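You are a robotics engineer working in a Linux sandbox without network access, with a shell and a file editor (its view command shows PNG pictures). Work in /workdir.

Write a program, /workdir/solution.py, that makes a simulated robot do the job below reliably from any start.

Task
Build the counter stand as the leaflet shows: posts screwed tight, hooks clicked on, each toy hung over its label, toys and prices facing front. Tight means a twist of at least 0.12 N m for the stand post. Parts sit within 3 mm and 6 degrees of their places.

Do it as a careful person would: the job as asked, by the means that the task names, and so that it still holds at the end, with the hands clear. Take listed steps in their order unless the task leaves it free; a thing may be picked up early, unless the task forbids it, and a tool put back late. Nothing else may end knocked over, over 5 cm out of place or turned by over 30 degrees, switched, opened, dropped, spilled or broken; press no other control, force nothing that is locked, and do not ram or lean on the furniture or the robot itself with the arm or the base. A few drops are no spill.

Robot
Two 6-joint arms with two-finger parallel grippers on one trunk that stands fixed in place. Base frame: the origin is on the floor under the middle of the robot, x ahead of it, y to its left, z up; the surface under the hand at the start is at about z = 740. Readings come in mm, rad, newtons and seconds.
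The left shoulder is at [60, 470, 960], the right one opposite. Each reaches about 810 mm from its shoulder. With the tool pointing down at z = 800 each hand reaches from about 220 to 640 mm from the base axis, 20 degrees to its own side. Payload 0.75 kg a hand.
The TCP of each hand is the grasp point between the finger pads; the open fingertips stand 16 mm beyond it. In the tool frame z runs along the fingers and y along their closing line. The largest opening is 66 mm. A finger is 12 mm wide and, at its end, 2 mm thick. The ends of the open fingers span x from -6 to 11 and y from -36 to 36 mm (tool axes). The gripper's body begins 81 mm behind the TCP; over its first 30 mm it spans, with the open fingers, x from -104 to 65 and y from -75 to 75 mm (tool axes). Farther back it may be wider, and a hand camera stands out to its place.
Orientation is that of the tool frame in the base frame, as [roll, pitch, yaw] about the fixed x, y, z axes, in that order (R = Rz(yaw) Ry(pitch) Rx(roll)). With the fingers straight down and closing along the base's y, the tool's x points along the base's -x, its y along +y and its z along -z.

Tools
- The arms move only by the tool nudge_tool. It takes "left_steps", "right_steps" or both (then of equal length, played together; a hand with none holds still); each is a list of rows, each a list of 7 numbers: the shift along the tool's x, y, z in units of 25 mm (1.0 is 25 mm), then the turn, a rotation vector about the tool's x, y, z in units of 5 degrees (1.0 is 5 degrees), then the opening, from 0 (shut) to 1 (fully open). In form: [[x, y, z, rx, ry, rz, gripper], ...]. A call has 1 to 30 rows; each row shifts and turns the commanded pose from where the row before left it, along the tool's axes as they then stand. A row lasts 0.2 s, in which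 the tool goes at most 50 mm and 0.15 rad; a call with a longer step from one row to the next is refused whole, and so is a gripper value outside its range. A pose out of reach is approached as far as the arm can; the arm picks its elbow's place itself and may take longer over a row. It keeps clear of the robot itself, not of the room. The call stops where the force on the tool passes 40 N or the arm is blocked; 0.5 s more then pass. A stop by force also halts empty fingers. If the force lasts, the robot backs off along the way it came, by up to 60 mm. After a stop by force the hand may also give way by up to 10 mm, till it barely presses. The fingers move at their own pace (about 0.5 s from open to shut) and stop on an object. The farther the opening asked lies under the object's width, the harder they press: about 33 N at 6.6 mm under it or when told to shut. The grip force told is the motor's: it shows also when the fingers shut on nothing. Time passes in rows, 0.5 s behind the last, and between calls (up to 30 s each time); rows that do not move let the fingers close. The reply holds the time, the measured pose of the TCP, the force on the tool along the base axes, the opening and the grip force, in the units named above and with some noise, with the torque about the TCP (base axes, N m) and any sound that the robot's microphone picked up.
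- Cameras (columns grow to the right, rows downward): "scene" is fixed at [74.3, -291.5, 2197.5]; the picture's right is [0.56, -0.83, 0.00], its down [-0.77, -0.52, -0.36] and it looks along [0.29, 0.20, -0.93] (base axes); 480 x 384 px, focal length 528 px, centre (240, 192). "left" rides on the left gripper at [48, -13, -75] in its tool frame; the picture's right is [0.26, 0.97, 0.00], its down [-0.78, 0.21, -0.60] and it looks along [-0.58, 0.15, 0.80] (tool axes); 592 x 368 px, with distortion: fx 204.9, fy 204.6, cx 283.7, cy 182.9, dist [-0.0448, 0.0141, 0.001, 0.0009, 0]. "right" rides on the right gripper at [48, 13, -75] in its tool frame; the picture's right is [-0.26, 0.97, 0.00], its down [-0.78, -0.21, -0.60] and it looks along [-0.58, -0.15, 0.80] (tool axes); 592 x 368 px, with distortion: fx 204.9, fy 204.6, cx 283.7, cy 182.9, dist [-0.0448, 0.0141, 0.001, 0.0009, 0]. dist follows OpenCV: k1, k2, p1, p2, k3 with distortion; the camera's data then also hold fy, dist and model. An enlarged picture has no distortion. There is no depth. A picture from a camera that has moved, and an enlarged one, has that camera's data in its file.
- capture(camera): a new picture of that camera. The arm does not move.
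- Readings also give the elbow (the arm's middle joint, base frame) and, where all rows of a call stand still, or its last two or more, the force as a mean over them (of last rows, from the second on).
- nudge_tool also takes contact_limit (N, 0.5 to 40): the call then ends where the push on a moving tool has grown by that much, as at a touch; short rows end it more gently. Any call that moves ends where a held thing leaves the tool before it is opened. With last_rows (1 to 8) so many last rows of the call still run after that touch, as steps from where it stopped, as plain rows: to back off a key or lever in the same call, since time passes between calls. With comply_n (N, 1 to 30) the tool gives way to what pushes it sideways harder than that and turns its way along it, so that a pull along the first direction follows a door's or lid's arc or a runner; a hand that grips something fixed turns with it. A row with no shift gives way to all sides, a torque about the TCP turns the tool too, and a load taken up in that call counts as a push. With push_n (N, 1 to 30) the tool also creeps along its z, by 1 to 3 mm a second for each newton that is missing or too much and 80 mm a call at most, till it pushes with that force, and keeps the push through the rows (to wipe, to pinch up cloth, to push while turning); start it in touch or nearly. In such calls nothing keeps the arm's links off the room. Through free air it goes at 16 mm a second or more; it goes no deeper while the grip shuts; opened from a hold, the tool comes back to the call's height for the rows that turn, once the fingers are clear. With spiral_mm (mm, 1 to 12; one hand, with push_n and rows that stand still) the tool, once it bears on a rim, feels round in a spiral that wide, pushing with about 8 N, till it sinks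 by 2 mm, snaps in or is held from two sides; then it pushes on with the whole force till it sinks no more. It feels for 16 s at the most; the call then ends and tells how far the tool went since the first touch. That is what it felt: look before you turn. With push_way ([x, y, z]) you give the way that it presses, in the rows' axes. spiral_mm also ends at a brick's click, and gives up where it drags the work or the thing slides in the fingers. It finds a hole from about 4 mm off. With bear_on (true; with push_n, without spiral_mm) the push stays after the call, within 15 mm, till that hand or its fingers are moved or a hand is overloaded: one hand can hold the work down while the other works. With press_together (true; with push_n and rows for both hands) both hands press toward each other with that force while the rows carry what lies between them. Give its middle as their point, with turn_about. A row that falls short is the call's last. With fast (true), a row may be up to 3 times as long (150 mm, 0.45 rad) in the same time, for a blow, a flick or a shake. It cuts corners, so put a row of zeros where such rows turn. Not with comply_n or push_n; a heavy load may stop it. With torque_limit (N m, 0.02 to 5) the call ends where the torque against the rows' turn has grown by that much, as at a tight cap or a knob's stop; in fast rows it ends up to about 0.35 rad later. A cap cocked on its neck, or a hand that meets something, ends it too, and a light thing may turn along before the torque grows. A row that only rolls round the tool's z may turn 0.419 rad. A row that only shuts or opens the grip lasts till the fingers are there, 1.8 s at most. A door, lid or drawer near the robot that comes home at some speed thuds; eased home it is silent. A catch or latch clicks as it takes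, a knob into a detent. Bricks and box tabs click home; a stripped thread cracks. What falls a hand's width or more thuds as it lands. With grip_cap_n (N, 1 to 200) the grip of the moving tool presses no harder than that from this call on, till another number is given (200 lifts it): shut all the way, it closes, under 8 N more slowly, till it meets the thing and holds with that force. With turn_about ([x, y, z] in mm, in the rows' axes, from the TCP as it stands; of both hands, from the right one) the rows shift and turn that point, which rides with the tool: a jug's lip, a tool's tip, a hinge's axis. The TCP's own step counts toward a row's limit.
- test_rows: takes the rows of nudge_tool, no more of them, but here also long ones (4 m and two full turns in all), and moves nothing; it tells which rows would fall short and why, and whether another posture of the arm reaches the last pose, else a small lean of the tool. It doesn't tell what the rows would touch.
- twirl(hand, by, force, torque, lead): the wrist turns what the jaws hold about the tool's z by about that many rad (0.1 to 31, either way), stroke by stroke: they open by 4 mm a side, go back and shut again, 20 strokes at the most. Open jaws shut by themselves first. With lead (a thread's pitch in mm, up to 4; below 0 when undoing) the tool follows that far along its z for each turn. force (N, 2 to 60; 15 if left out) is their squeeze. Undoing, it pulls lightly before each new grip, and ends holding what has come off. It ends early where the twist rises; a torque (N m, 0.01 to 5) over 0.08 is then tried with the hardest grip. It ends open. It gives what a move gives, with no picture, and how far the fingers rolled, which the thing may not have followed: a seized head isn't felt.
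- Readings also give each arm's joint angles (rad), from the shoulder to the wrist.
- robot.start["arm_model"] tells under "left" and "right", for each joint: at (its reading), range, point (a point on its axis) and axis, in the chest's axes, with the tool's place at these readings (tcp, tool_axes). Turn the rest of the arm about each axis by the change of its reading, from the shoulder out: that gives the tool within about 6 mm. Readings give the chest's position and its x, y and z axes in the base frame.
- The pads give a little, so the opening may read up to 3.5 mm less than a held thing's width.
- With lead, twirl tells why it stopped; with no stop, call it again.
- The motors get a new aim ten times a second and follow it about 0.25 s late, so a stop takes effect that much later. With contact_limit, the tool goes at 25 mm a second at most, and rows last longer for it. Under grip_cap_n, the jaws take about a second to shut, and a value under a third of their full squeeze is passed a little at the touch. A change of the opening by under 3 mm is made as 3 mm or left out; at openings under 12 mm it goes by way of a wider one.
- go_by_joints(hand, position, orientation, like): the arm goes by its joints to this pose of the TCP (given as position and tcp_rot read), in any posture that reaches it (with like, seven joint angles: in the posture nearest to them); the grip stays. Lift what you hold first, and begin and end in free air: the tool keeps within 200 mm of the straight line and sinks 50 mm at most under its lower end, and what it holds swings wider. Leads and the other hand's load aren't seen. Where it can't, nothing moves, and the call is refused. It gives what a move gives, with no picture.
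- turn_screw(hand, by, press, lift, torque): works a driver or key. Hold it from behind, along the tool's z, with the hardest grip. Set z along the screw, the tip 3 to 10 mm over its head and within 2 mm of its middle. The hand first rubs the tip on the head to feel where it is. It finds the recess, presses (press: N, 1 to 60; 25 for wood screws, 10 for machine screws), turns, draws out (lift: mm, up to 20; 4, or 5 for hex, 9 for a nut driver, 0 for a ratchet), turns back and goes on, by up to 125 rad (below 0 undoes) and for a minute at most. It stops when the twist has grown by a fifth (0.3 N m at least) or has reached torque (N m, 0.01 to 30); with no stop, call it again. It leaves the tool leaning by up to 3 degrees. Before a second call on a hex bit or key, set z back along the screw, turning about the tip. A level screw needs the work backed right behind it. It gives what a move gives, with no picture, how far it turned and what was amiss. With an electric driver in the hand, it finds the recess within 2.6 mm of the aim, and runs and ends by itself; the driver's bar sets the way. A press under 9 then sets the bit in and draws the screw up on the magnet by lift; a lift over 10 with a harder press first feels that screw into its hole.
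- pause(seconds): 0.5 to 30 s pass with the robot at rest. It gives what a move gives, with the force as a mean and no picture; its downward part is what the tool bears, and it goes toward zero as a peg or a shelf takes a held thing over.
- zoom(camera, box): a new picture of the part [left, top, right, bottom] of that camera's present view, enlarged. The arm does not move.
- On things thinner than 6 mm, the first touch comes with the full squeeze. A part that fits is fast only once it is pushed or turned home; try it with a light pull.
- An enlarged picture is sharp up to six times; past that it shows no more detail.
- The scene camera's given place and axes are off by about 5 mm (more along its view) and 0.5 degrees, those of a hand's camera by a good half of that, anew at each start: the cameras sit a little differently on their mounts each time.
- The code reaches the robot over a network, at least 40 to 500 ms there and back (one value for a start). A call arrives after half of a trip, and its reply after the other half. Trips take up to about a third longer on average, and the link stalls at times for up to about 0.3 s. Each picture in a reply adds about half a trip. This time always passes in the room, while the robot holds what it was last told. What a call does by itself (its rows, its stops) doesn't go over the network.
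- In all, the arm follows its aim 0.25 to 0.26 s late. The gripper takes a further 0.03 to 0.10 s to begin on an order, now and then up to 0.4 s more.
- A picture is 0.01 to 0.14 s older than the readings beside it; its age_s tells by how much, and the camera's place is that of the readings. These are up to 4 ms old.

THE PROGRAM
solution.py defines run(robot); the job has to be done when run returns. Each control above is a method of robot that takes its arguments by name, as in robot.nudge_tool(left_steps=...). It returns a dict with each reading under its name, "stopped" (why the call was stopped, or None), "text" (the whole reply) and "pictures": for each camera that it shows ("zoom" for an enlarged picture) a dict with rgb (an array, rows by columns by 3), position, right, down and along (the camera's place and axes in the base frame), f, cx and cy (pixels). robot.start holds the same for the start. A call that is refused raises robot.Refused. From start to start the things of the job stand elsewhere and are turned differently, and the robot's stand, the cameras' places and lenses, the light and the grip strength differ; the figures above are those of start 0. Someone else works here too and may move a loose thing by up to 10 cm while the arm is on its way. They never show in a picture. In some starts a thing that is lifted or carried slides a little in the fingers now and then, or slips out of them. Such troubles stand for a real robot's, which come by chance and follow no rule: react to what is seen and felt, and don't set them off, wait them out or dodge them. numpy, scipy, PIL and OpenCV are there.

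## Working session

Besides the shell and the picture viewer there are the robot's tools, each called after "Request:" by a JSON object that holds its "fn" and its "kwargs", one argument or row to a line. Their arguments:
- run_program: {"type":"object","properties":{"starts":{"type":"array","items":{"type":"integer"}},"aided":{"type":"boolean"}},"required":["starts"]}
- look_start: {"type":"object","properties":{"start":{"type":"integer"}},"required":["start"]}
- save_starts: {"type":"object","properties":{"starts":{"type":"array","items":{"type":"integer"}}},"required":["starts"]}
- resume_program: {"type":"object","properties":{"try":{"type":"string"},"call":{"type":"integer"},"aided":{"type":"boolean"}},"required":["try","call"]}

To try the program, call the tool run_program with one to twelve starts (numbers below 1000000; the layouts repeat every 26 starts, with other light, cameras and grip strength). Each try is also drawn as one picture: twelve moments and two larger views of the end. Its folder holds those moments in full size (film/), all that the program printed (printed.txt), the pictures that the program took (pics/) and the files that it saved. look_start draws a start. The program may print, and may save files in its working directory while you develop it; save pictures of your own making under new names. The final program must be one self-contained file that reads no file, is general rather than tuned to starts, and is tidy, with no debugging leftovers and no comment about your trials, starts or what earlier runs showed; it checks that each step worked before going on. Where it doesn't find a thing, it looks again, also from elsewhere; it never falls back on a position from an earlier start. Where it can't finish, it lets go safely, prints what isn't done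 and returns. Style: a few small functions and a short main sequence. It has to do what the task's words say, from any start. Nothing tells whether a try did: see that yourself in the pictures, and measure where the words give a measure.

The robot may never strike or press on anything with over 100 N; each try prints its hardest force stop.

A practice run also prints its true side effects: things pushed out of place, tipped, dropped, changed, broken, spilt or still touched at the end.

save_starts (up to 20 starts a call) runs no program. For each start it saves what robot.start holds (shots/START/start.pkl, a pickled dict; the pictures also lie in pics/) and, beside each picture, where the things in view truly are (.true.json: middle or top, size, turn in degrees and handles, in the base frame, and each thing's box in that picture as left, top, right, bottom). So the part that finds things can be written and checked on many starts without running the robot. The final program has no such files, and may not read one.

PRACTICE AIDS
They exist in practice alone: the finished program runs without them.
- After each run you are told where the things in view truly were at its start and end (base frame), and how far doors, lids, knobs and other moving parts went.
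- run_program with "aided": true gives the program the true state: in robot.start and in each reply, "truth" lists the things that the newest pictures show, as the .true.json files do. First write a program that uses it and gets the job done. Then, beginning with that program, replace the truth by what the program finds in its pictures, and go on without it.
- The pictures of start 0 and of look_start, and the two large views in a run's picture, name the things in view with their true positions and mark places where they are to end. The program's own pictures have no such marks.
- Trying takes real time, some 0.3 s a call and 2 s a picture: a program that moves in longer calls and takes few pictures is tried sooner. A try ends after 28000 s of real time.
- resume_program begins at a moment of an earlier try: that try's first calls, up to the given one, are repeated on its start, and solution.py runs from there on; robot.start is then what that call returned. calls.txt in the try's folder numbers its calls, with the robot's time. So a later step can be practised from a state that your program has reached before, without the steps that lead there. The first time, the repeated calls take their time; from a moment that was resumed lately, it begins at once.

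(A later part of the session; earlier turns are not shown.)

```bash
cd /workdir && cp -r src tmp/src_043 && cat src/50_arm.py
```

```text
# ------------------------------------------------------------------------------------------------------- the arms

AXES = [2, 1, 1, 2, 1, 2]
LINKS = pose([(0, 0, 0), (0, 0, 0), (59.55, 0, 300), (0, 0, 300), (0, 0, 0), (0, 0, 0), (0, 0, 199.7)])
SPINS = np.pad(np.cross(np.eye(3), np.eye(3)[AXES, None]), [(0, 0), (0, 1), (0, 1)])
LOWEST, HIGHEST = np.array([-2.4, -1.5, 0.55, -3.0, 0.22, -3.0]), np.array([2.4, 1.2, 2.85, 3.0, 2.15, 3.0])
SWAY = np.array([600, 600, 450, 200, 250, 150])
STIFFNESS = np.array([43, 265, 227, 78, 37, 10.4]) * 1000
WEIGHTS = [(1, 7.8, (20, 0, 200)), (2, 4.9, (0, 0, 100)), (3, 3.9, (0, 0, -50)), (5, 6.9, (-9, 0, 91))]
SHOULDERS = box([60], (470, -470), [960])
CAMERA_PLACES = {"left": (48.2, -13.0, -74.8), "right": (48.05, 12.55, -75.4)}
WOBBLE = scatter(0.45, 0.08)
WIDEST = 66.0


def bends(joints):
    joints = joints[..., None, None]
    return np.eye(4) + np.sin(joints) * SPINS + (1 - np.cos(joints)) * (SPINS @ SPINS)


def chain(links, joints):
    """The poses of the six links and of the tool."""
    turns, poses = bends(joints), [np.eye(4)]
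    for k in range(6):
        poses.append(poses[-1] @ links[k] @ turns[..., k, :, :])
    return poses[1:] + [poses[-1] @ links[6]]


def joints_for(tool):
    """Joint angles of an ideal arm, elbow up and wrist bent forward, for a tool pose given from its shoulder."""
    x, y, z = np.moveaxis(tool[..., :3, 3] - LINKS[6, 2, 3] * tool[..., :3, 2], -1, 0)
    upper, fore, crook = norm(LINKS[2, :3, 3]), LINKS[3, 2, 3], np.arctan2(LINKS[2, 0, 3], LINKS[2, 2, 3])
    elbow = np.arccos(np.clip((x * x + y * y + z * z - upper ** 2 - fore ** 2) / (2 * upper * fore), -1, 1))
    lean = np.arctan2(np.hypot(x, y), z) - np.arctan2(fore * np.sin(elbow), upper + fore * np.cos(elbow))
    joints = np.stack([np.arctan2(y, x), lean - crook, elbow + crook, 0 * x, 0 * x, 0 * x], -1)
    rest = chain(LINKS, joints)[2][..., :3, :3].swapaxes(-1, -2) @ tool[..., :3, :3]
    joints[..., 3] = np.arctan2(rest[..., 1, 2], rest[..., 0, 2])
    joints[..., 4] = np.arccos(rest[..., 2, 2].clip(-1, 1))
    joints[..., 5] = np.arctan2(rest[..., 2, 1], -rest[..., 2, 0])
    return joints


def levers(links, point):
    """The joints' torques for a unit force at a point and for a unit torque."""
    axes = np.stack([link[..., :3, axis] for link, axis in zip(links, AXES)], -2)
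    return np.cross(axes, point[..., None, :] - np.stack([link[..., :3, 3] for link in links[:6]], -2)), axes


def leeway(joints):
    """How far, in rad, the joints are from their ends, and the wrist from coming over the shoulder."""
    lean, elbow = joints[..., 1], joints[..., 2]
    ahead = 0.2 * np.cos(lean) + np.sin(lean) + np.sin(lean + elbow) - 0.27
    return np.minimum(np.minimum(joints - LOWEST, HIGHEST - joints).min(-1), ahead)


def finger_balls():
    depths, *sides = np.array([(-z, *xs, *ys) for z, xs, ys in FINGER_SECTIONS]).T
    balls, z = [], 14.0
    while z > -75:
        left, right, inner, outer = (np.interp(-z, depths, side) for side in sides)
        r = (outer - inner) / 2
        balls += [(x, inner + r, z, r)
                  for x in np.linspace(left + 0.7 * r, right - 0.7 * r, 2 + int((right - left) / (2 * r + 3)))]
        z -= r + 2
    return np.vstack([balls, np.multiply(balls, [1, -1, 1, 1])])


FINGER_BALLS = finger_balls()
PALM_BALLS = np.array([*((x, y, -92, 19) for x in (-18, 8) for y in range(-63, 64, 21)),
                       *((x, y, z, 20) for x, z in [(51, -85), (45, -105), (-90, -106), (-90, -122), (-60, -108)]
                         for y in both(13)), *((-8, 0, z, 40) for z in (-125, -160, -200))], float)


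def hand_balls(width):
    fingers = FINGER_BALLS + np.sign(FINGER_BALLS) * [0, 0.5, 0, 0] * np.asarray(width)[..., None, None]
    return np.concatenate([fingers, 0 * fingers[..., :1, :] + PALM_BALLS], -2)


def hand_shapes(tool, width):
    return [(PALM, tool)] + [(finger, tool @ pose(y * Y)) for finger, y in zip(FINGERS, both(width / 2))]


def moved(transform, balls):
    centres = apply(transform, balls[..., :3])
    return np.concatenate([centres, 0 * centres[..., :1] + balls[..., 3:]], -1)


def clearance(balls, obstacles, enough=30.0):
    """For each set of balls, its least distance from the obstacles (shape, pose), but no more than `enough`."""
    flat = balls.reshape(-1, 4)
    gaps, columns = np.full(len(flat), enough), flat.T.copy()
    reach = columns[3] + enough
    for shape, placed in obstacles:
        axes = placed[:3, :3]
        middle, half = axes @ shape.middle + placed[:3, 3], abs(axes) @ (shape.high - shape.middle)
        near = np.flatnonzero(abs(columns[2] - middle[2]) < reach + half[2])
        for k in (1, 0):
            near = near[abs(columns[k, near] - middle[k]) < reach[near] + half[k]]
        if len(near):
            found = shape.distance((flat[near, :3] - placed[:3, 3]) @ axes) - flat[near, 3]
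            gaps[near] = np.minimum(gaps[near], found)
    return gaps.reshape(balls.shape[:-1]).min(-1)


def straighten(path, clear_part):
    """Cuts those corners of a path that can be cut."""
    for _ in range(2):
        rest, path = np.vstack([np.linspace(a, b, 4)[:-1] for a, b in itertools.pairwise(path)]), [path[-1]]
        while len(rest):
            first = next((k for k, joints in enumerate(rest[:-1]) if clear_part(path[-1], joints) == 1), len(rest) - 1)
            path, rest = [*path, rest[first]], rest[:first]


class Camera(Frame):
    def __init__(self, belief, name, data, arm=None):
        self.name, self.arm, self.told = name, arm, camera_pose(data)
        self.focal, self.centre = data["f"], np.array([data["cx"], data["cy"]])
        self.size = np.array(data["rgb"].shape[1::-1])
        if arm:
            self.told = pose(CAMERA_PLACES[name], turn_of(inv(arm.tool.pose) @ self.told))
        super().__init__(belief, arm and arm.tool, self.told, scatter(2.5, 0.3) if arm else scatter((5, 5, 10), 0.5))

    def covers(self, point):
        x, y, z = apply(inv(self.pose), point)
        return (np.abs([x, y]) * self.focal < 0.65 * self.size * z).all()


class Arm:
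    """An arm whose true geometry is learnt from pictures, and whose sag and stiction are learnt as it moves."""

    def __init__(self, world, side):
        self.world, self.side, self.sign = world, side, 1 if side == "left" else -1
        self.shoulder = pose(SHOULDERS[int(side == "right")])
        self.links = [Frame(world.belief, None, self.shoulder, scatter(7, (0.4, 0.4, 1)))]
        for link, axis, offset in zip(LINKS[1:], AXES[1:], (0.7, 0.7, 3, 3, 3)):
            cov = scatter(1, 0.2 + offset * np.eye(3)[axis])
            self.links.append(Frame(world.belief, self.links[-1], link, cov))
        self.tool = Frame(world.belief, self.links[-1], LINKS[6], WOBBLE)
        self.tips = Body(world.belief, "fingertips", FINGERTIPS)
        self.tips.put(self.tool, np.eye(4), scatter(0.1, 0.2))
        self.read(world.robot.start)
        self.camera = Camera(world.belief, side, world.robot.start["pictures"][side], self)
        self.aim, self.astray, self.goal = self.reading, True, self.joints
        self.opening, self.held = WIDEST, None
        self.give = np.array([[0, -1.5, -1, 0, 0, 0], [0, -2.4, -2.7, -13, -7, 0], [4.5, 11, 6.7, 2, 2, 5]]).T / 1000
        self.give_cov = np.eye(3) * (abs(self.give[:, None]) / 4 + [0.002, 0, 0]) ** 2

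    def read(self, reply):
        turn = Rotation.from_euler("xyz", reply[self.side + "_tcp_rot"]).as_rotvec()
        self.reading, self.width = pose(reply[self.side + "_position"], turn), reply[self.side + "_width"]
        self.moment, self.squeeze = reply[self.side + "_moment"], reply[self.side + "_gripper_force"]
        self.force = np.array(reply[self.side + "_wrist_force"])
        self.bend_to(self.reading)

    def bend_to(self, reading):
        self.joints = joints_for(inv(self.shoulder) @ reading)
        for link, bend in zip(self.links, bends(self.joints)):
            link.joint = bend

    @property
    def other(self):
        return next(arm for arm in self.world.arms if arm is not self)

    @property
    def carried(self):
        """The held part, and any that clings to it."""
        return [part for part in self.world.parts if part.parent is self.tool]

    def release(self):
        """Notes that the hand is empty. What it still seemed to carry will have to be looked for."""
        for part in self.carried:
            part.hang_on(None)
            part.known = False
        self.held = None

    def poses(self, joints):
        return chain([frame.local for frame in (*self.links, self.tool)], joints)

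    def solve(self, tool):
        """Joint angles for true tool poses; those out of reach come out with no leeway."""
        back = inv(self.links[0].local)
        joints = ideal = joints_for(back @ tool)
        for _ in range(3):
            joints = (joints + ideal - joints_for(back @ self.poses(joints)[6]) + np.pi) % (2 * np.pi) - np.pi
        return np.where(leeway(ideal)[..., None] > -0.12, joints, ideal)

    def shapes(self, joints=None, width=None):
        links = self.poses(self.joints if joints is None else joints)
        hand = hand_shapes(links[6], self.width if width is None else width)
        return [(UPPER_ARM, links[1]), (FOREARM, links[3])] + hand

    def obstacles(self):
        return self.world.obstacles(*self.carried) + self.other.shapes()

    def room(self, joints, obstacles, width=None, load=None):
        """How far the arm, and the balls of a load in its tool, stay from the obstacles and from the arm itself."""
        links = self.poses(joints)
        hand = moved(links[6], hand_balls(self.width if width is None else width))
        if load is not None:
            hand = np.concatenate([moved(links[6], load), hand], -2)
        fore = moved(links[3], np.array([(0, 0, z, 40) for z in range(-300, 0, 50)]))
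        inside = (hand[..., :-3, :3] - links[3][..., None, :3, 3]) @ links[3][..., :3, :3] - FOREARM.middle
        own = (abs(inside) - FOREARM.high + FOREARM.middle).max(-1) - hand[..., :-3, 3] + 20
        return np.minimum(clearance(np.concatenate([hand, fore], -2), obstacles), own.min(-1))

    def effort(self, steps, obstacles, widths, least=0.8):
        """How awkward it is for the tool to pass through these poses in turn; infinite where it cannot."""
        joints = self.solve(np.array(steps))
        ease, swing = leeway(joints).min(0), abs(np.diff(joints, axis=0)).max((0, -1))
        able, gaps = (ease > 0) & (swing < 0.9), np.zeros(ease.shape)
        if able.any():
            gaps[able] = self.room(joints[:, able], obstacles, np.broadcast_to(widths, able.shape)[able]).min(0)
        costs = 3 * np.exp(-ease.clip(0) / 0.2) + swing + 4 * np.exp((least - gaps.clip(least)) / 3)
        return np.where(able & (gaps > least), costs, np.inf)

    def load(self):
        return np.vstack([moved(part.local, part.kind.balls) for part in self.carried]) if self.held else None

    def give_terms(self, joints, ways):
        links = chain(LINKS, joints)
        gravity = sum(-weight * levers(links, apply(links[k], point))[0][..., 2] * (np.arange(6) <= k)
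                      for k, weight, point in WEIGHTS) / 1000
        return np.stack(np.broadcast_arrays(1.0, gravity, ways), -1)

    def command(self, joints, ways=0.0):
        """What the motors have to be told for joints that move these ways to get to these angles."""
        return joints + (self.give * self.give_terms(joints, ways)).sum(-1)

    def aim_for(self, commands):
        return self.shoulder @ chain(LINKS, commands)[6]

    def play(self, commands):
        aims = [self.aim]
        for aim in self.aim_for(commands):
            aims.extend(line(aims[-1], aim, 49)[1:])
        steps = inv(aims[:-1]) @ np.array(aims[1:])
        rows = np.c_[steps[:, :3, 3] / 25, turn_of(steps) / (5 * DEG), np.full(len(steps), self.opening / WIDEST)]
        for some in np.array_split(rows, 1 + (len(rows) - 1) // 30):
            self.send(some.tolist())
        self.aim = aims[-1]

    def send(self, rows):
        reply = self.world.call("nudge_tool", **{self.side + "_steps": rows})
        if reply["stopped"] or "out of reach" in reply["text"]:
            self.halt(reply["stopped"] or f"the {self.side} arm fell short")

    def halt(self, reason):
        self.aim, self.astray, self.goal = self.reading, True, self.joints
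        raise Mishap(reason)

    def grip(self, opening):
        self.opening = float(np.clip(opening, 0, WIDEST))
        self.send([[0.0] * 6 + [self.opening / WIDEST]])

    def open_to(self, opening):
        if abs(opening - self.opening) > 1:
            self.grip(opening)

    def follow(self, path, pace=40.0, free=True, push=0.0):
        """Goes along a path of joint angles at `pace` mm a row. `push` is added to the motors' aims on the way."""
        path = np.vstack([np.linspace(a, b, 16) for a, b in itertools.pairwise(path)])
        tools = chain(LINKS, path)[6]
        steps = twist_of(inv(tools[:-1]) @ tools[1:])
        lengths = np.max([norm(steps[:, :3], axis=1), 330 * norm(steps[:, 3:], axis=1),
                          200 * abs(np.diff(path, axis=0)).max(1)], 0) + 1e-6
        gone = np.cumsum(lengths) - lengths / 2
        rows = np.r_[0, np.cumsum(lengths / np.minimum(pace, 10 + np.minimum(gone, gone[-1] - gone)))]
        times = np.linspace(0, rows[-1], 2 + int(rows[-1]))
        joints = np.array([np.interp(times, rows, column) for column in path.T]).T
        ways = np.tanh(np.diff(joints, axis=0) / 0.0003)
        commands = self.command(np.vstack([joints, joints[[-1] * 3]]), np.vstack([ways[0], ways, ways[[-1, -1]], 0 * ways[0]]))
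        commands[1:-1] += push
        self.play(commands)
        if abs(self.joints - joints[-1])[:3].max() > 0.15:
            self.halt(f"the {self.side} arm is not where it was sent")
        self.goal = joints[-1]
        self.arrive(norm(joints[-1] - joints[0]), ways[-1], free)

    def arrive(self, distance, ways, free):
        """Forgets what held only for the last posture, and learns from where the joints came to rest."""
        kept = np.exp(-distance / 0.8)
        self.tool.local = LINKS[6] @ screw(kept * twist_of(inv(LINKS[6]) @ self.tool.local))
        self.tool.fade(kept)
        self.tool.loosen((1 - kept ** 2) * WOBBLE)
        self.give_cov[:, 0, 0] += (1 - kept ** 2) * 0.0015 ** 2 + 0.0004 ** 2
        if free and norm(self.force) < 9:
            terms = self.give_terms(self.goal, ways)
            shared = (self.give_cov @ terms[..., None])[..., 0]
            gain = shared * (abs(ways) > 0.8)[:, None] / ((shared * terms).sum(1) + 0.0025 ** 2)[:, None]
            self.give += gain * (self.goal - self.joints).clip(-0.02, 0.02)[:, None]
            self.give_cov -= gain[..., None] * shared[:, None]

    def glide(self, tool, pace=12.0, free=True):
        """Moves the tool along a straight line."""
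        path = self.solve(line(self.tool.pose, tool, 10))
        if leeway(path).min() < -0.03 or abs(np.diff(path, axis=0)).max() > 0.5:
            raise NoWay(f"the {self.side} arm cannot follow a straight line here")
        self.follow(path, pace, free)

    def press(self, force, point, wiggle):
        """Pushes for a moment with a force (N) at a point, circling by so many mm round the line of the push."""
        links = self.poses(self.goal)
        circle = self.solve(pose(wiggle * apply(facing(0 * Z, force, (1, 2, 3)), compass(6))) @ links[6])
        self.follow(np.vstack([self.goal, circle, self.goal]), 2, False, levers(links, point)[0] @ force / STIFFNESS)

    def settle(self, tool, point=(0, 0, 0), within=1.2):
        """Brings the tool, in free air, to a pose near by, until the given point of it is there."""
        for _ in range(5):
            miss = inv(tool) @ self.tool.pose
            if norm(apply(miss, point) - point, axis=-1).max() < within and norm(turn_of(miss)) < within / 120:
                return
            self.glide(tool)
            within *= 1.1
        if norm((self.tool.pose - tool)[:3, 3]) > 9:
            raise Mishap(f"the {self.side} hand is held up")

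    def detour(self, joints, spread):
        """A random posture near the given one, mostly with the hand higher up and drawn back."""
        if RANDOM.random() < spread / 3:
            return (joints + RANDOM.normal((0, -0.2, 0, 0, 0, 0), 170 / SWAY)).clip(LOWEST + 0.05, HIGHEST - 0.05)
        tool = self.poses(joints)[6] @ pose(RANDOM.uniform(-50, 0) * Z, RANDOM.normal(0, 0.2 * spread, 3))
        return self.solve(pose(RANDOM.normal((-20, 0, 70 - 30 * spread), 10 + 70 * spread)) @ tool)

    def route(self, goal):
        """A clear path of joint angles to the goal. Trees of paths grow from both ends till they meet."""
        ends, load, groups = np.array([self.joints, goal]), self.load(), {}
        for obstacle in self.obstacles():
            groups.setdefault(self.room(ends, [obstacle], load=load).min() < 0, []).append(obstacle)
        tools, end_gaps = self.poses(ends)[6], np.array([self.room(ends, group, load=load) for group in groups.values()])

        def clear_part(start, end):
            joints = np.linspace(start, end, int(norm((end - start) * SWAY) / 18) + 3)[1:]
            away = norm(self.poses(joints)[6][:, None, :3, 3] - tools[:, :3, 3], axis=2)
            clear = leeway(joints) > min(leeway(ends).min(), 0) - 0.05
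            for group, gaps in zip(groups.values(), end_gaps):
                needed = np.minimum(np.minimum(gaps - 1, 0.7 * gaps) + 0.2 * (away - 30).clip(0), 25).min(1)
                clear &= self.room(joints, group, load=load) > np.minimum(needed, caution * needed)
            return 1 if clear.all() else 0.8 * clear.argmin() / len(clear)

        trees = [ends[:1]], [ends[1:]]
        for k in range(700 if end_gaps[:, 1].min() > -3 else 0):
            near, far, caution = trees[k % 2], trees[1 - k % 2], np.interp(k, (100, 600), (1, 0.4))
            target = self.detour(near[RANDOM.integers(len(near))][-1], min(k / 30, 1)) if k else ends[0]
            if k and leeway(target) < 0:
                continue
            for tree in (near, far):
                path = tree[norm(([path[-1] for path in tree] - target) * SWAY, axis=1).argmin()]
                part = clear_part(path[-1], target)
                target = path[-1] + part * (target - path[-1])
                tree.append(np.vstack([path, target]))
            if part == 1:
                return straighten(np.vstack([trees[0][-1][:-1], trees[1][-1][::-1]]), clear_part)
        raise NoWay(f"no clear way for the {self.side} arm")

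    def park(self):
        goal = self.solve(facing((40, 250 * self.sign, 1120), -Z, self.sign * X))
        if abs(goal - self.joints).max() > 0.1:
            self.travel(goal)

    def duck(self, eye, spots):
        """If the arm hides many of the spots from the eye, takes it to a place over the trunk where it hides few."""
        if hidden(spots, eye, self.shapes()).mean() > 0.05:
            postures = RANDOM.uniform(LOWEST + 0.05, HIGHEST - 0.05, (3000, 6)) * [1, 1, 1, 0, 1, 0]
            x, y = self.poses(postures)[6][:, :2, 3].T
            postures = postures[(abs(x) < 200) & (abs(y) < 600) & (leeway(postures) > 0.04)]
            self.travel(min([self.joints, *postures[self.room(postures, self.obstacles()) > 29]],
                            key=lambda joints: hidden(spots, eye, self.shapes(joints)).sum()))

    def travel(self, goal):
        """Goes through free air to the given joint angles."""
        if self.astray:
            command = self.command(self.joints)
            self.aim, self.astray = self.aim_for(command), False
            like = np.insert(command * np.where(np.equal(AXES, 2), -self.sign, 1), 2, 0)
            self.world.call("go_by_joints", hand=self.side, position=self.aim[:3, 3].tolist(), like=like.tolist(),
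                            orientation=Rotation.from_matrix(self.aim[:3, :3]).as_euler("xyz").tolist())
        self.follow(self.route(goal))
```

```bash
cd /workdir && cat src/60_world.py src/70_kinds.py
```

```text
# ------------------------------------------------------------------------------------------------------- the world

class World:
    """The robot and all that is known about the table."""

    def __init__(self, robot):
        self.robot, self.belief, self.heard = robot, Belief(), ""
        self.base, self.parts, self.bodies, self.brinks, self.wanted = None, [], [], [], set()
        self.arms = [Arm(self, side) for side in ("left", "right")]
        self.scene = Camera(self.belief, "scene", robot.start["pictures"]["scene"])

    def call(self, control, **arguments):
        try:
            reply = getattr(self.robot, control)(**arguments)
        except self.robot.Refused as refusal:
            raise Mishap(str(refusal)) from refusal
        if "left_position" in reply:
            self.heard += reply["text"]
            for arm in self.arms:
                arm.read(reply)
        return reply

    @property
    def stand(self):
        """The base and the parts that sit on it."""
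        return [self.base, *(part for part in self.parts if part.parent is part.host)]

    @property
    def loose_parts(self):
        return [part for part in self.parts if part.known and not part.parent]

    def things(self, *without):
        return [(body.shape, body.pose) for body in self.bodies if body.known and body not in without]

    def stand_to_be(self, base, before=None):
        """The shapes and poses of the stand on a base, when it is finished or as it is before some part is added."""
        parts = [part for part in self.parts if not before or part.step <= before.step and part is not before]
        return [(body.shape, base @ body.home) for body in (self.base, *parts)]

    def obstacles(self, *without):
        heights = [body.shape.high[2] - body.shape.low[2] for body in self.wanted if not body.known]
        return FURNITURE + self.things(*without) + [(UNEXPLORED, pose(height * Z)) for height in sorted(heights)[-1:]]

    def screens(self, camera, *without):
        arms = [part for arm in self.arms for part in arm.shapes() if arm is not camera.arm or part[0] is not PALM]
        return [(shape, np.eye(4)) for shape in TRUNK] + self.things(*without) + arms

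    def snap(self, camera, centre, radius):
        """An enlarged picture of what lies within `radius` of `centre`."""
        seen = apply(inv(camera.pose), centre)
        depth = max(seen[2], 10)
        share = np.clip(radius * camera.focal * norm(seen) / depth ** 2 / camera.size[1], 1 / 12, 1 / 2)
        half = camera.size * share
        return self.zoom(camera, np.clip(seen[:2] / depth * camera.focal + camera.centre, half, camera.size - half), half)

    def zoom(self, camera, pixel, half):
        data = self.call("zoom", camera=camera.name, box=np.r_[pixel - half, pixel + half].tolist())["pictures"]["zoom"]
        if camera.arm:
            camera.arm.bend_to(camera_pose(data) @ inv(camera.told))
        return Picture(data)

    def match(self, camera, picture, body):
        """Fits a body to a fresh picture. Returns the fit, what may hide the body, and the news for the filter."""
        expected, cov, jacobian = body.seen_from(camera)
        about, back = adjoint(pose(body.shape.middle)), inv(camera.pose)
        cov = 1.5 * cov + about @ scatter(0.7, 0.25) @ about.T
        screens = [(KNUCKLES, body.pose)] if body.shape is FINGERTIPS else self.screens(camera, body)
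        screens = [(shape, back @ placed) for shape, placed in screens]
        fit = picture.fit(body.shape, expected, cov, screens)
        return fit, screens, (jacobian, fit.weight, (fit.weight + inv(cov)) @ twist_of(inv(expected) @ fit.pose))

    def measure(self, camera, picture, body, least=0.5):
        """Takes in a body's pose and returns how much of its outline shows; 0 if it is not where it should be."""
        fit, screens, news = self.match(camera, picture, body)
        if fit.share < least or fit.surprise > 30:
            return 0
        self.belief.update(*news)
        body.read_print(picture, fit.pose, screens)
        return fit.share

    def choose(self, camera, picture, body, guesses):
        """Puts a body at that one of some guesses (the arguments of its `put`) which fits a fresh picture best."""
        def merit(guess):
            body.put(*guess)
            return self.match(camera, picture, body)[0].merit

        body.put(*(max(guesses, key=merit) if len(guesses) > 1 else guesses[0]))

    def look(self, camera, centre, radius, *bodies):
        picture = self.snap(camera, centre, radius)
        return [self.measure(camera, picture, body) for body in bodies]

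    def glimpse(self, body):
        """Whether any camera, from where it is, sees the body where it should be."""
        cameras = [camera for camera in (self.scene, *(arm.camera for arm in self.arms)) if camera.covers(body.middle)]
        return any(self.measure(camera, self.snap(camera, body.middle, body.shape.radius + 20), body, 0.58)
                   for camera in cameras)

    def cards_touching(self, card):
        return [other for other in self.loose_parts if other is not card and other.shape is card.shape is CARD
                and clearance(moved(card.pose, card.kind.balls), [(CARD, other.pose)]) < 1]

    def holder(self, part):
        return next((arm for arm in self.arms if arm.held is part), None)

    def free_arm(self, place):
        """The empty arm that is nearest to a place."""
        return min(self.arms, key=lambda arm: (arm.held is not None, norm(arm.shoulder[:3, 3] - place)))

    def lookouts(self, arm, spots, wanted, distance, kept_free):
        """Yields joint angles at which an arm's camera sees the spots, from about that direction and distance."""
        centre, count = spots.mean(0), 2000
        ways = unit(unit(wanted) + RANDOM.normal(0, 1, (count, 3)) * RANDOM.random((count, 1)))
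        distances = distance * np.exp(RANDOM.normal(0.15, 0.35, count))
        eyes, aside = centre + ways * distances[:, None], RANDOM.normal(-0.38 * X, (0.06, 0.13, 0), (count, 3))
        cameras = facing(eyes, -ways, RANDOM.normal(0, 1, (count, 3))) @ pose(turn=aside)
        joints = arm.solve(cameras @ inv(arm.camera.local))
        costs = 3 * norm(ways - unit(wanted), axis=1) + 2 * abs(np.log(distances / distance))
        order = np.argsort(costs + 0.4 * norm(joints - arm.joints, axis=1))
        order, obstacles = order[leeway(joints[order]) > 0.05], arm.obstacles()
        screens = [part for part in obstacles if part[0].distance(apply(inv(part[1]), spots)).min() > 7]
        for some in map(np.array, itertools.batched(order, 20)):
            for k in some[arm.room(joints[some], [*obstacles, *kept_free], WIDEST) > 28]:
                if hidden(spots, eyes[k], screens).mean() < 0.25:
                    yield joints[k]

    def view(self, arm, spots, wanted, distance, kept_free=()):
        for joints in itertools.islice(self.lookouts(arm, np.atleast_2d(spots), wanted, distance, kept_free), 3):
            with contextlib.suppress(NoWay):
                arm.travel(joints)
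                return arm.open_to(WIDEST)
        raise NoWay(f"the {arm.side} camera finds no place to look from")
# ------------------------------------------------------------------------------------------- how parts are handled

BACK = pose(-45 * Z)
MAKESHIFT = 10  # A grip that costs so much serves for picking up only.


def pinches(point, closing, ahead, tilts, width, cost=0.0, depth=8.0):
    """Grips (tool pose, width, cost) whose tips reach `depth` mm past a point, tilted about the closing line."""
    return [(facing(point, apply(pose(turn=tilt * DEG * closing), ahead), side * closing)
             @ pose((-3.5, 0, depth - 15.5)), width, cost) for tilt in tilts for side in both(1)]


def opening_for(width):
    return np.minimum(width + 13, WIDEST)


class Kind:
    """A sort of part: its grips, its `way` into its seat, and the `spots` that meet the seat within `slack`.

    It may be pushed on with `force`, and has jammed if it then still lags by `jam` mm. In picking it up, the hand
    may be askew by one of the angles `skews`, since the part lines itself up as the fingers shut.
    """

    def __init__(self, shape, grips, way, spots, slack=4.5, force=9.0, jam=9.0, skews=(0,)):
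        self.shape, self.balls, self.way, self.spots = shape, shape.balls(9), way, np.array(spots, float)
        self.turns, self.slack, self.force, self.jam, self.skews = shape.turns, slack, force, jam, np.array(skews) * DEG
        tools, widths, costs = (np.array(column) for column in zip(*grips))
        hands = moved(tools @ pose(-Z * [[[0]], [[15]], [[30]]]), hand_balls(opening_for(widths)))
        kept = clearance(hands, [(shape, np.eye(4))]).min(0) > 1.5
        self.grips, self.widths, self.costs = self.turns[:, None] @ tools[kept], widths[kept], costs[kept]

    def cost_of(self, grip):
        """The cost of the listed grip that is nearest to the given one."""
        return self.costs[norm(self.grips[..., :3, 3] - grip[:3, 3], axis=2).min(0).argmin()]

    def handover_costs(self, grip, width, beside=()):
        """For each grip of a second hand, how near it comes to the hand that has the given grip, or to other things."""
        giver = [part for back in (0, 20, 45) for part in hand_shapes(grip @ pose(-back * Z), opening_for(width))]
        hands = moved(np.array([self.grips, self.grips @ pose(-25 * Z)]), hand_balls(opening_for(self.widths)))
        gaps = clearance(hands, [*giver, *hand_shapes(grip, width), *beside], 16).min(0)
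        return np.where(gaps > 5, 6 - gaps / 8 + self.costs, np.inf)

    def handovers(self):
        return np.array([self.handover_costs(*grip).min(0) for grip in zip(self.grips[0], self.widths)])


class Part(Body):
    """A body that a `step` of the leaflet puts at the pose `seat` of its `host`, where it meets its `mates`."""
    done, tries, turned, approaches = False, 0, 0.0, ()

    def __init__(self, belief, step, name, kind, host, seat, mates=()):
        super().__init__(belief, name, kind.shape)
        self.kind, self.host, self.seat, self.home, self.other_mates = kind, host, seat, host.home @ seat, mates
        self.step, self.spread, self.propped = step, 4.0, 0.7 if kind.shape is PRICE else 9.0

    @property
    def mates(self):
        return self.other_mates or [self.host]

    def way(self, run_up=0):
        """The poses by which the part goes into its seat, after one that lies `run_up` mm before them."""
        steps = self.kind.way
        if run_up:
            steps = np.array([pose(run_up * unit(steps[0, :3, 3] - steps[1, :3, 3])) @ steps[0], *steps])
        return self.host.pose @ steps @ self.seat

    def offset(self, goal):
        """How far the spots that meet the seat lie from where they would be in the given pose."""
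        spots = self.kind.spots
        return norm(apply(goal @ self.kind.turns, spots) - apply(self.pose, spots), axis=2).max(1).min()

    def lag(self, step):
        """How far the part is from that stretch of its way which begins at a step."""
        return min(map(self.offset, line(*self.way()[[step, -1]], 2)))

    def take_as_seated(self):
        self.put(self.host, self.seat, scatter(1.5, 80 / self.shape.radius))

    def sits(self, slack):
        seat = self.host.pose @ self.seat
        tilt = norm(seat[:3, 2] - self.pose[:3, 2]) if self.shape is POST else self.shape.mismatch(seat, self.pose)
        note('SITS', self.name, misfit(self))  # DEV
        return self.offset(seat) < slack and tilt < 6 * DEG

    def read_print(self, picture, placed, screens):
        """Adds up how the part looks, for each flip that keeps its outline and each design, and takes the best flip."""
        middle, read = self.shape.middle * Z, {CARD: read_card, PRICE: read_price}.get(self.shape)
        side = unit(inv(placed)[:3, 3] - middle)[1]
        if not read or abs(side) < 0.25 or self.done:
            return
        rgb, shows = face_in(picture, self.shape, placed, screens)
        if shows.mean() < 0.35:
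            return
        scores = np.array([read(rgb[::up, ::up], shows[::up, ::up], front == (side < 0))
                           for up in (1, -1) for front in (True, False)])
        if scores.max() > 0.3:
            looks = self.looks + scores * shows.mean()
            flip = looks.max(1).argmax()
            note('  PRINT', self.name, flip, scores[flip], scores.max(1))  # DEV
            self.looks = looks[np.arange(4) ^ flip]
            self.relabel(pose(middle, np.pi * [0 * X, Z, Y, X][flip]) @ pose(-middle))


def post_grips():
    for z, width, cost in ((50, 20, 0), (120, 20, 1.5), (185, 12, 3)):
        for tilt in (-30, 0, 20, 35, 50, 60):
            yield from pinches(z * Z, Y, X, [tilt], width, cost, 8 + abs(tilt) / 15)
    yield from pinches(13 * Z, Y, X, (30, 36, 39, 42), 28, 4, 6)


def bar_grips():
    for x in (-85, -42, -18, 0, 18, 42, 85):
        yield from pinches((x, -11.75, 12), Y, -Z, (-45, -38, -20, 0, 20, 38, 45), 3.5, abs(x) / 30, 7)
    for x, side in itertools.product((-85, -42, 0, 42, 85), both(1)):
        yield from pinches((x, -11.75, 11), Z, side * Y, (-35, 0, 35), 22, 1 + abs(x) / 60)
    for x, aside in itertools.product(STUDS, (-0.2, 0, 0.2)):
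        yield from pinches((x, 0, 37), unit((1, aside, 0)), -Z, range(-140, 141, 20), 20, MAKESHIFT + 9 * abs(aside), 9)


def header_grips():
    for x in range(-100, 101, 25):
        yield from pinches((x, 0, 48), Y, -Z, (0, 20, 32, 42), 4, abs(x) / 30, 13)


def hook_grips():
    for roll in np.linspace(-112.5, 112.5, 11):
        closing, ahead = apply(pose(turn=roll * DEG * Y), [X, -Z])
        for y in (-30, -56):
            yield from pinches((0, y, 11.8), closing, ahead, (-40, -20, 0, 20, 40), 3, abs(roll) / 100 - y / 60, 6)
    for side in both(1):
        yield from pinches((side * 7, 0, -6), Y, -side * X, range(-60, 61, 20), 10.6, 2, 4)
    yield from pinches((0, -81.3, 22), Y, -Z, (-90, -45, 0, 45, 90), 2.7, 2, 5)
    yield from pinches((0, 0, -6), X, -Z, range(-180, 1, 30), 24, 1, 6)


def card_grips():
    for side in both(1):
        for x, z, tilts, cost in ((26, 47, range(-45, 136, 15), 0), (26, 32, range(45, 136, 15), 0),
                                  (30, -49, range(90, 211, 15), 1), (31, -5, (60, 90, 120), 2)):
            yield from pinches((side * x, 0, z), side * Y, -Z, tilts, 1.6, cost, 7 - 2 * cost)
    yield from pinches((0, 0, -50), Y, Z, (-30, 0, 30), 1.6, 2, 4)
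    yield from pinches((0, -12, -13), X, Y, (-40, 0, 40), 46, 4, 7)


def price_grips():
    for x in (-15, 0, 15):
        yield from pinches((x, 0, 17), Y, -Z, range(-100, 101, 10), 11, abs(x) / 15, 7)
    yield from pinches((0, 0, 17), X, -Z, [*range(-60, 61, 10), *range(90, 271, 30)], 52, 1.5, 3)


def drop_way(*heights):
    return pose(np.outer(heights, Z))


POSTS = Kind(POST, post_grips(), drop_way(17, 2), [(0, 0, 0)], slack=8, jam=7.5)
BARS = Kind(BAR, bar_grips(), drop_way(82, 52, 25, 0), [(x, 0, 0) for x in STUDS])
HEADERS = Kind(HEADER, header_grips(), drop_way(31, 5, 0), [(x, 0, 0) for x in STUDS])
HOOKS = Kind(HOOK, hook_grips(), drop_way(26, 0), [(0, 0, -15)], skews=(0, -15, 15, -30, 30))
PRICES = Kind(PRICE, price_grips(), drop_way(20, -1), [(0, 0, 0)], force=6, jam=11.5, skews=(0, -15, 15, -30, 30))
CARDS = Kind(CARD, card_grips(), pose([(0, -46, 8), (0, -38, 8), (0, -24, 3), (0, 0, 2)]), [(0, 0, 43)],
             force=1.5, skews=(0, -20, 20, -35, 35, -45, 45))
```

```bash
cd /workdir && cat src/80_handling.py
```

```text
# --------------------------------------------------------------------------------- picking, handing over, setting in

NUDGE = scatter((1.5, 1.5, 0), (0, 0, 0.4))
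SLIP = scatter((7, 1.5, 7), (6, 9, 6))
SWINGS = pose(10 * Z, np.arange(-100, 101, 20)[:, None] * DEG * Y) @ pose(-10 * Z)


def pick_costs(world, part, obstacles):
    """The cost of each grip on a part that lies on the table, by arm, skew, turn and grip, and the tool poses."""
    kind, skews = part.kind, part.kind.skews[:, None, None]
    tips = part.pose @ kind.grips @ pose(8 * Z)
    tools = tips @ pose(turn=skews[..., None] * (X if kind is CARDS else tips[..., 2, :3])) @ pose(-8 * Z)
    steps = [tools @ BACK, tools @ pose(-20 * Z), tools, pose(40 * Z) @ tools]
    costs = np.array([arm.effort(steps, obstacles, opening_for(kind.widths + 16 * abs(skews))) for arm in world.arms])
    costs += np.where((kind.costs < MAKESHIFT) | (part.pose[2, 2] > 0.9), kind.costs, np.inf)
    return costs + (2 if kind is CARDS else 8) * abs(skews), tools


def seat_costs(arm, part, grips, widths, least=0.8):
    """The cost of setting a part into its seat with each of some grips."""
    tools, obstacles = [step @ grips for step in part.way(25)], arm.world.obstacles(part)
    return arm.effort(tools + [tools[-1] @ BACK], obstacles, opening_for(widths), least)


def costs_to_go(world, part):
    """For each arm and grip, the least cost of getting the part into its seat, by handovers if need be."""
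    kind = part.kind
    costs = np.array([seat_costs(arm, part, kind.grips, kind.widths).min(0) for arm in world.arms])
    costs += np.where(kind.costs < MAKESHIFT, kind.costs, np.inf)
    for _ in range(3):
        costs = np.minimum(costs, (kind.handovers + costs[::-1, None]).min(2))
    return costs


def reach_for(arm, body, grip, opening):
    """Brings the open fingers round a body, looking on the way whether it is still there."""
    world = arm.world
    arm.open_to(opening)
    arm.travel(arm.solve(body.pose @ grip @ BACK))
    body.loosen(NUDGE, pose(body.middle))
    for back in (45, 18):
        arm.settle(body.pose @ grip @ pose(-back * Z), within=back / 12)
        seen = world.look(arm.camera, (body.pose @ grip)[:3, 3], 75, body)[0] or world.glimpse(body)
        if not seen and body not in arm.other.carried:
            body.known = False
            raise Mishap(f"the {body.name} is not where it was")
        if norm(turn_of(inv(arm.tool.pose) @ body.pose @ grip)) > 25 * DEG:
            raise Mishap(f"the {body.name} lies another way round")
    arm.settle(body.pose @ grip, within=1.8)


def close_on(arm, part, grip, width):
    arm.grip(0)
    note('GRIP', part.name, width, arm.width, arm.squeeze)  # DEV
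    if not 0.9 * width - 2 < arm.width < width + 7:
        part.known = part in arm.other.carried
        let_go(arm, width)
        raise Mishap(f"the fingers missed the {part.name}")
    part.put(arm.tool, inv(grip), scatter((2.5, 1, 2.5), (3, 4, 3)), arm.tool.pose)
    arm.held = part


def let_go(arm, width=0):
    arm.release()
    arm.grip(opening_for(max(width, arm.width + 1)))
    arm.glide(arm.tool.pose @ BACK, free=False)


def is_buried(world, part):
    others = [(other.shape, other.pose) for other in world.parts if other.known and other is not part]
    return clearance(moved(drop_way(12, 18, 24, 30) @ part.pose, part.kind.balls), others).min() < -2


def tip_up(arm, card, grip, angle):
    """Raises a card's edge on the lower finger, till it can lie in line with the fingers and press on nothing."""
    tool = arm.tool.pose @ pose(50 * abs(angle) * np.sign(arm.tool.pose[2, 1]) * Y)
    tracks = moved(line(card.pose, tool @ inv(grip), 30), CARDS.balls).swapaxes(0, 1)
    sinks = (tracks[:, 0, 2] - tracks[:, -1, 2])[clearance(tracks, arm.world.things(card)) < -1]
    note('TIP', sinks.max(initial=0).round())  # DEV
    arm.glide(pose(sinks.max(initial=0) * Z) @ tool)


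def lift(arm, part, buried=False):
    """Takes a part clear: back out of its seat, out from under what lies on it, or else straight up."""
    world = arm.world
    if part.lag(0) < 20:
        for step in part.way(10)[-2::-1]:
            if part.lag(-1) < norm((step - part.way()[-1])[:3, 3]):
                arm.glide(pose((step - part.pose)[:3, 3]) @ arm.tool.pose, 8, free=False)
        return
    if buried:
        shifts = np.linspace(0.2, 1, 9)[:, None, None] * (75 * compass(16) + 10 * Z)
        gaps = clearance(moved(pose(shifts) @ part.pose, part.kind.balls), world.things(part), 10)
        costs = arm.effort(pose(shifts) @ arm.tool.pose, arm.obstacles(), arm.width) - gaps.sum(0)
        note('PULL', costs)  # DEV
        if costs.min() < np.inf:
            arm.glide(pose(shifts[-1, costs.argmin()]) @ arm.tool.pose, 8, free=False)
    arm.glide(pose(40 * Z) @ arm.tool.pose, free=False)


def pick(world, part, later):
    """Picks a part up, minding what each arm and grip will cost `later`. Returns the arm."""
    if not part.known:
        locate(world, part)
    kind, (costs, tools) = part.kind, pick_costs(world, part, world.obstacles())
    costs += np.broadcast_to(later, (2, len(kind.widths)))[:, None, None]
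    approaches = (tools @ BACK)[..., :3, 3]
    costs += sum(5 * np.exp(-norm(approaches - tried, axis=-1) / 40) for tried in part.approaches)
    side, skew, turn, grip = np.unravel_index(costs.argmin(), costs.shape)
    note('PICK', part.name, side, skew, turn, grip, costs.min().round(1), np.isfinite(costs).sum(), kind.grips[0, grip, :3, 3], kind.grips[0, grip, :3, 2])  # DEV
    if costs.min() == np.inf:
        raise NoWay(f"no hand gets at the {part.name}")
    arm, angle, width = world.arms[side], kind.skews[skew], kind.widths[grip]
    part.approaches += (approaches[skew, turn, grip],)
    arm.other.park()
    reach_for(arm, part, inv(part.pose) @ tools[skew, turn, grip], opening_for(width + 16 * abs(angle)))
    neighbours = {card: inv(part.pose) @ card.pose for card in world.cards_touching(part)}
    buried = bool(neighbours) or is_buried(world, part)
    if angle and kind is CARDS:
        tip_up(arm, part, kind.grips[turn, grip], angle)
    close_on(arm, part, kind.grips[turn, grip], width)
    lift(arm, part, buried)
    for card, beside in neighbours.items():
        see_if_clinging(arm, card, beside)
    return arm


def see_if_clinging(arm, card, beside):
    """Looks whether a card that touched the held one has come along with it."""
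    before = card.pose
    card.put(arm.tool, arm.held.local @ beside, scatter(6, 7))
    if not arm.world.glimpse(card):
        card.put(None, before, scatter(3, 2))
    note('CLING', card.parent is not None)  # DEV


def fetch(world, part, later=0):
    """Gets a part into a hand, and has the other hand pull off what clings to it. Returns the arm."""
    arm = world.holder(part) or pick(world, part, later)
    for card in 3 * arm.carried:
        if card is not part and card in arm.carried and hand_over(arm, card) is not arm:
            put_down(arm.other)
    return arm


def meeting(giver, part, grip, width):
    """The giver's joint angles at which the other hand best takes the part with this grip, and the cost."""
    taker, count = giver.other, 2500
    places = RANDOM.uniform((300, -160, 860), (520, 160, 1120), (count, 3))
    gives = facing(places, RANDOM.normal((0.3, -giver.sign, -0.3), 0.6, (count, 3)), RANDOM.normal(0, 1, (count, 3)))
    takes = gives @ part.local @ grip
    ease = np.minimum(leeway(giver.solve(gives)), leeway(taker.solve(takes)))
    gives, takes = (tools[np.argsort(-ease)[:250]] for tools in (gives, takes))
    obstacles = giver.world.obstacles(*giver.carried)
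    costs = giver.effort([gives, gives @ BACK], obstacles, giver.width, 22) + gives[:, 2, 3] / 100
    costs += taker.effort([takes, takes @ BACK], obstacles, width, 22)
    costs += np.where(clearance(moved(gives, giver.load()), obstacles) > 22, 0, np.inf)
    costs += norm(giver.solve(gives) - giver.joints, axis=1) / 4
    return giver.solve(gives[costs.argmin()]), costs.min()


def hand_over(giver, part, later=0):
    """Passes a part to the other hand, unless it turns out to have swung. Returns the arm that then holds it."""
    world, taker, kind = giver.world, giver.other, part.kind
    beside = [(other.shape, inv(part.local) @ other.local) for other in giver.carried if other is not part]
    costs = kind.handover_costs(inv(part.local), giver.width, beside) + later
    options = []
    for turn, grip in zip(*np.unravel_index(np.argsort(costs, axis=None)[:12], costs.shape)):
        joints, cost = meeting(giver, part, kind.grips[turn, grip], kind.widths[grip])
        options.append((cost + costs[turn, grip], joints, kind.grips[turn, grip], kind.widths[grip]))
    cost, joints, grip, width = min(options, key=lambda option: option[0])
    note('HANDOVER', part.name, costs.min().round(1), np.array([o[0] for o in options]).round(), grip[:3, 3], grip[:3, 2])  # DEV
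    if cost == np.inf:
        raise NoWay(f"the {part.name} cannot be handed over")
    taker.park()
    giver.travel(joints)
    _, closing, ahead, place = (part.pose @ grip)[:3].T
    if not examine(giver, part, [part.middle], closing * np.sign(closing @ (taker.tool.pose[:3, 3] - place)) - ahead):
        return giver
    reach_for(taker, part, grip, opening_for(width))
    close_on(taker, part, inv(part.pose) @ taker.tool.pose, width)
    if part is giver.held:
        let_go(giver)
    else:
        giver.glide(pose(80 * unit(giver.held.middle - part.middle)) @ giver.tool.pose, 5, free=False)
    return taker


def examine(arm, part, spots, way, tools=()):
    """Measures how a part lies in the fingers, from where the other hand is not in the way of some tool poses.

    Returns whether it lies about as it was believed to.
    """
    world, camera, radius, believed = arm.world, arm.other.camera, part.shape.radius, part.local
    kept_free = [shape for tool in tools for shape in arm.shapes(arm.solve(tool))]
    part.loosen(scatter((3, 0.3, 3), (1, 6, 1)), arm.tool.pose)
    for widely in (False, True, True):
        world.view(arm.other, np.array(spots), way, 120 + radius + 40 * widely, kept_free)
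        picture = world.snap(camera, part.middle, 25 + radius * (1 + widely))
        if widely:
            world.choose(camera, picture, part, [(arm.tool, swung, SLIP, arm.tool.pose) for swung in SWINGS @ believed])
        if world.measure(camera, picture, part):
            world.look(arm.camera, part.middle, 25 + radius, part)
            return part.shape.mismatch(believed, part.local) < 20 * DEG
        part.local = believed
        spots, way = [*spots, part.middle], unit(way) + RANDOM.normal(0, 0.5, 3)
    put_down(arm)
    raise Mishap(f"the {part.name} does not show in the fingers")


def resting_poses(arm, part, count=30000):
    """Random poses on the table, with their costs, in which a held part nearly rests and the hand stays above it."""
    tilts = RANDOM.normal(0, (1, 1, 0), (800, 3)) * RANDOM.uniform(-0.1, 1, (800, 1)).clip(0)
    rests = RANDOM.integers(min(len(part.shape.rests), 2 if part.kind is CARDS else 3), size=len(tilts))
    places, hand = pose(turn=tilts) @ part.shape.rests[rests], hand_balls(opening_for(arm.width + 8))
    places[:, 2, 3] += arm.world.base.pose[2, 3] + 1 - apply(places, np.vstack(part.shape.ends))[..., 2].min(1)
    clear = clearance(moved(places @ inv(part.local), hand), FURNITURE[:1]) > 0
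    costs = np.where(clear, 10 * norm(tilts, axis=1) + 3 * rests, np.inf)
    chosen, yaws = RANDOM.choice(np.argsort(costs)[:30], count), RANDOM.uniform(0, 2 * np.pi, (count, 1))
    places = pose(RANDOM.uniform((230, -520, 0), (780, 660, 0), (count, 3)), yaws * Z) @ places[chosen]
    in_reach = leeway(arm.solve(places @ inv(part.local))) > 0.15
    return places[in_reach], costs[chosen][in_reach]


def put_down(arm, reserved=()):
    """Lays the held part on a free spot of the table."""
    world, part = arm.world, arm.held
    balls, (places, costs) = part.kind.balls, resting_poses(arm, part)
    things = [*world.things(*arm.carried), *world.stand_to_be(world.base.pose), *reserved]
    for every, count in ((len(balls) // 8, 1500), (2, 500)):
        gaps = clearance(moved(places, balls[::every]), things + FURNITURE[1:] + world.brinks, 45)
        kept = np.argsort(np.where(gaps > 5, costs - gaps / 3, np.inf))[:count]
        places, costs, gaps = places[kept], costs[kept], gaps[kept]
    tools, opening = places @ inv(part.local), opening_for(arm.width + 8)
    costs += np.where(gaps > 5, -gaps / 3, np.inf)
    costs += arm.effort([pose(50 * Z) @ tools, tools, tools @ BACK], FURNITURE + things, opening, 0)
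    if costs.min() == np.inf:
        raise NoWay(f"there is no room to put the {part.name} down")
    note('DOWN', part.name, np.isfinite(costs).sum(), costs.min().round(1), gaps[costs.argmin()].round(), places[costs.argmin(), :3, 3].round(), places[costs.argmin(), 2, :3].round(2))  # DEV
    arm.other.park()
    arm.travel(arm.solve(pose(50 * Z) @ tools[costs.argmin()]))
    arm.glide(tools[costs.argmin()], 6, free=False)
    part.put(None, part.pose, scatter(4, 3), pose(part.middle))
    let_go(arm)
    part.known = part.kind is not CARDS and world.glimpse(part)


def carry_to_seat(arm, part):
    """Brings a held part before its seat, by handovers if need be. Returns the arm that then holds it."""
    world, turns = arm.world, part.kind.turns
    for _ in range(7):
        costs = seat_costs(arm, part, turns @ inv(part.local), arm.width, -1)
        note('SEAT', costs.min().round(1))  # DEV
        if costs.min() == np.inf or part.kind.cost_of(inv(part.local)) >= MAKESHIFT:
            arm = hand_over(arm, part, costs_to_go(world, part)[world.arms.index(arm.other)])
            continue
        part.relabel(inv(turns[costs.argmin()]))
        arm.other.park()
        arm.travel(arm.solve(part.way(25)[0] @ inv(part.local)))
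        tools, front = part.way() @ inv(part.local), [0, -0.7 * arm.sign, 0.4] - world.base.pose[:3, 1]
        steady = examine(arm, part, apply(part.way()[0], part.kind.spots), front, [*tools[[0, -1]], tools[-1] @ BACK])
        if steady and seat_costs(arm, part, inv(part.local)[None], arm.width, -1) < np.inf:
            return arm
    raise Mishap(f"no grip gets the {part.name} to its seat")


def line_up(arm, part):
    """Brings a held part, by sight, to where its way into the seat begins."""
    world, spots = arm.world, part.kind.spots
    world.base.loosen(NUDGE)
    if not world.glimpse(world.base):
        raise Mishap("the base is not where it was")
    for cameras in ([arm.other.camera, world.scene], [arm.other.camera, arm.camera, world.scene]):
        for spot, camera in itertools.product(apply(part.way()[0], spots), cameras):
            world.look(camera, spot, 70, part, *part.mates)
        arm.settle(part.way()[0] @ inv(part.local), apply(part.local, spots))


def lag_at(arm, part, step):
    """Looks how far a held part lags behind a step of its way."""
    part.loosen(scatter((3, 0.3, 3), (1, 3, 1)), arm.tool.pose)
    arm.world.base.loosen(NUDGE / 4)
    for camera in (arm.other.camera, arm.camera):
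        arm.world.look(camera, part.middle, part.shape.radius + 25, part, *part.mates)
    note('STEP', step, misfit(part), arm.force)  # DEV
    return part.lag(step)


def slide_in(arm, part):
    """Slides a part home. Where it sticks, it is coaxed on by pushing and wiggling."""
    kind = part.kind
    for step, ahead in enumerate(unit(np.diff(part.way()[:, :3, 3], axis=0)), 1):
        arm.glide(part.way()[step] @ inv(part.local), 5, free=False)
        forces = [kind.force, kind.force / 2]
        while (lag := lag_at(arm, part, step)) > kind.jam / 2 and forces:
            arm.press(forces.pop() * ahead, apply(part.pose, kind.spots.mean(0)), 2)
        if lag > kind.jam:
            return


def leave_in_seat(arm, part):
    """Lets go of a part that is in far enough to drop home, and else takes it back out. Returns whether it was in."""
    if part.lag(-1 if part.kind is CARDS else 1) > part.kind.jam:
        lift(arm, part)
        return False
    part.take_as_seated()
    let_go(arm)
    return True


def set_in(arm, part):
    for _ in range(3):
        line_up(arm, part)
        slide_in(arm, part)
        if leave_in_seat(arm, part):
            return
    raise Mishap(f"the {part.name} jams")


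def looks_seated(world, part, slack):
    """Looks, from several sides if need be, whether a part sits in its seat. None if it does not show at all."""
    radius, verdict = part.shape.radius, None
    for way in (None, (0.5, -1, 0.5), (-0.5, -1, 0.7), (0, -1, 0.3)):
        part.loosen(scatter(2, 100 / radius), pose(part.middle))
        world.base.loosen(NUDGE)
        if way:
            arm = world.free_arm(part.middle)
            arm.other.park()
            world.view(arm, part.middle, world.base.pose[:3, :3] @ way, 140 + radius)
        seen = [world.look(arm.camera, part.middle, radius + 40, *part.mates, part)[-1] for arm in world.arms
                if arm.camera.covers(part.middle) and norm(arm.camera.pose[:3, 3] - part.middle) < 300 + radius]
        if any(seen) and (verdict := part.sits(slack)):
            break
    return verdict


def check_seated(world, part):
    if not (verdict := looks_seated(world, part, part.kind.slack)):
        part.hang_on(None)
        part.known, part.done = verdict is not None, False
        raise Mishap(f"the {part.name} does not sit in its seat")


def recover(arm, dropped):
    """After a mishap, frees a hand from the stand, and notes it if the part that it held is gone."""
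    if part := arm.held:
        at_seat = part.lag(0) < 15
        if dropped or arm.width < 0.9 * part.kind.widths.min() - 2:
            if at_seat:
                part.take_as_seated()
            arm.release()
        elif at_seat:
            leave_in_seat(arm, part)
    if not arm.held and arm.opening == 0:
        arm.grip(opening_for(arm.width))


def attempt(world, step, *arguments):
    """Whether a step worked. If not, the empty hands draw back and what may have moved is no longer trusted."""
    try:
        step(world, *arguments)
        return True
    except (Mishap, ValueError, IndexError, cv2.error) as mishap:
        print("Mishap:", mishap)
        if not isinstance(mishap, Mishap): note('CRASH', traceback.format_exc())  # DEV
        dropped = "left the tool" in str(mishap)
        note('MISHAP', mishap, [arm.width for arm in world.arms])  # DEV
    for arm in world.arms:
        with contextlib.suppress(Mishap):
            recover(arm, dropped)
    for arm in 2 * sorted(world.arms, key=lambda arm: arm.held is not None):
        with contextlib.suppress(Mishap):
            arm.park()
    with contextlib.suppress(Mishap):
        locate(world, world.base)
        for rack in [body for body in world.bodies if body.known and body.shape in RACKS]:
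            rack.loosen(16 * NUDGE)
            world.look(world.scene, rack.middle, rack.shape.radius + 30, rack)
    return False
```

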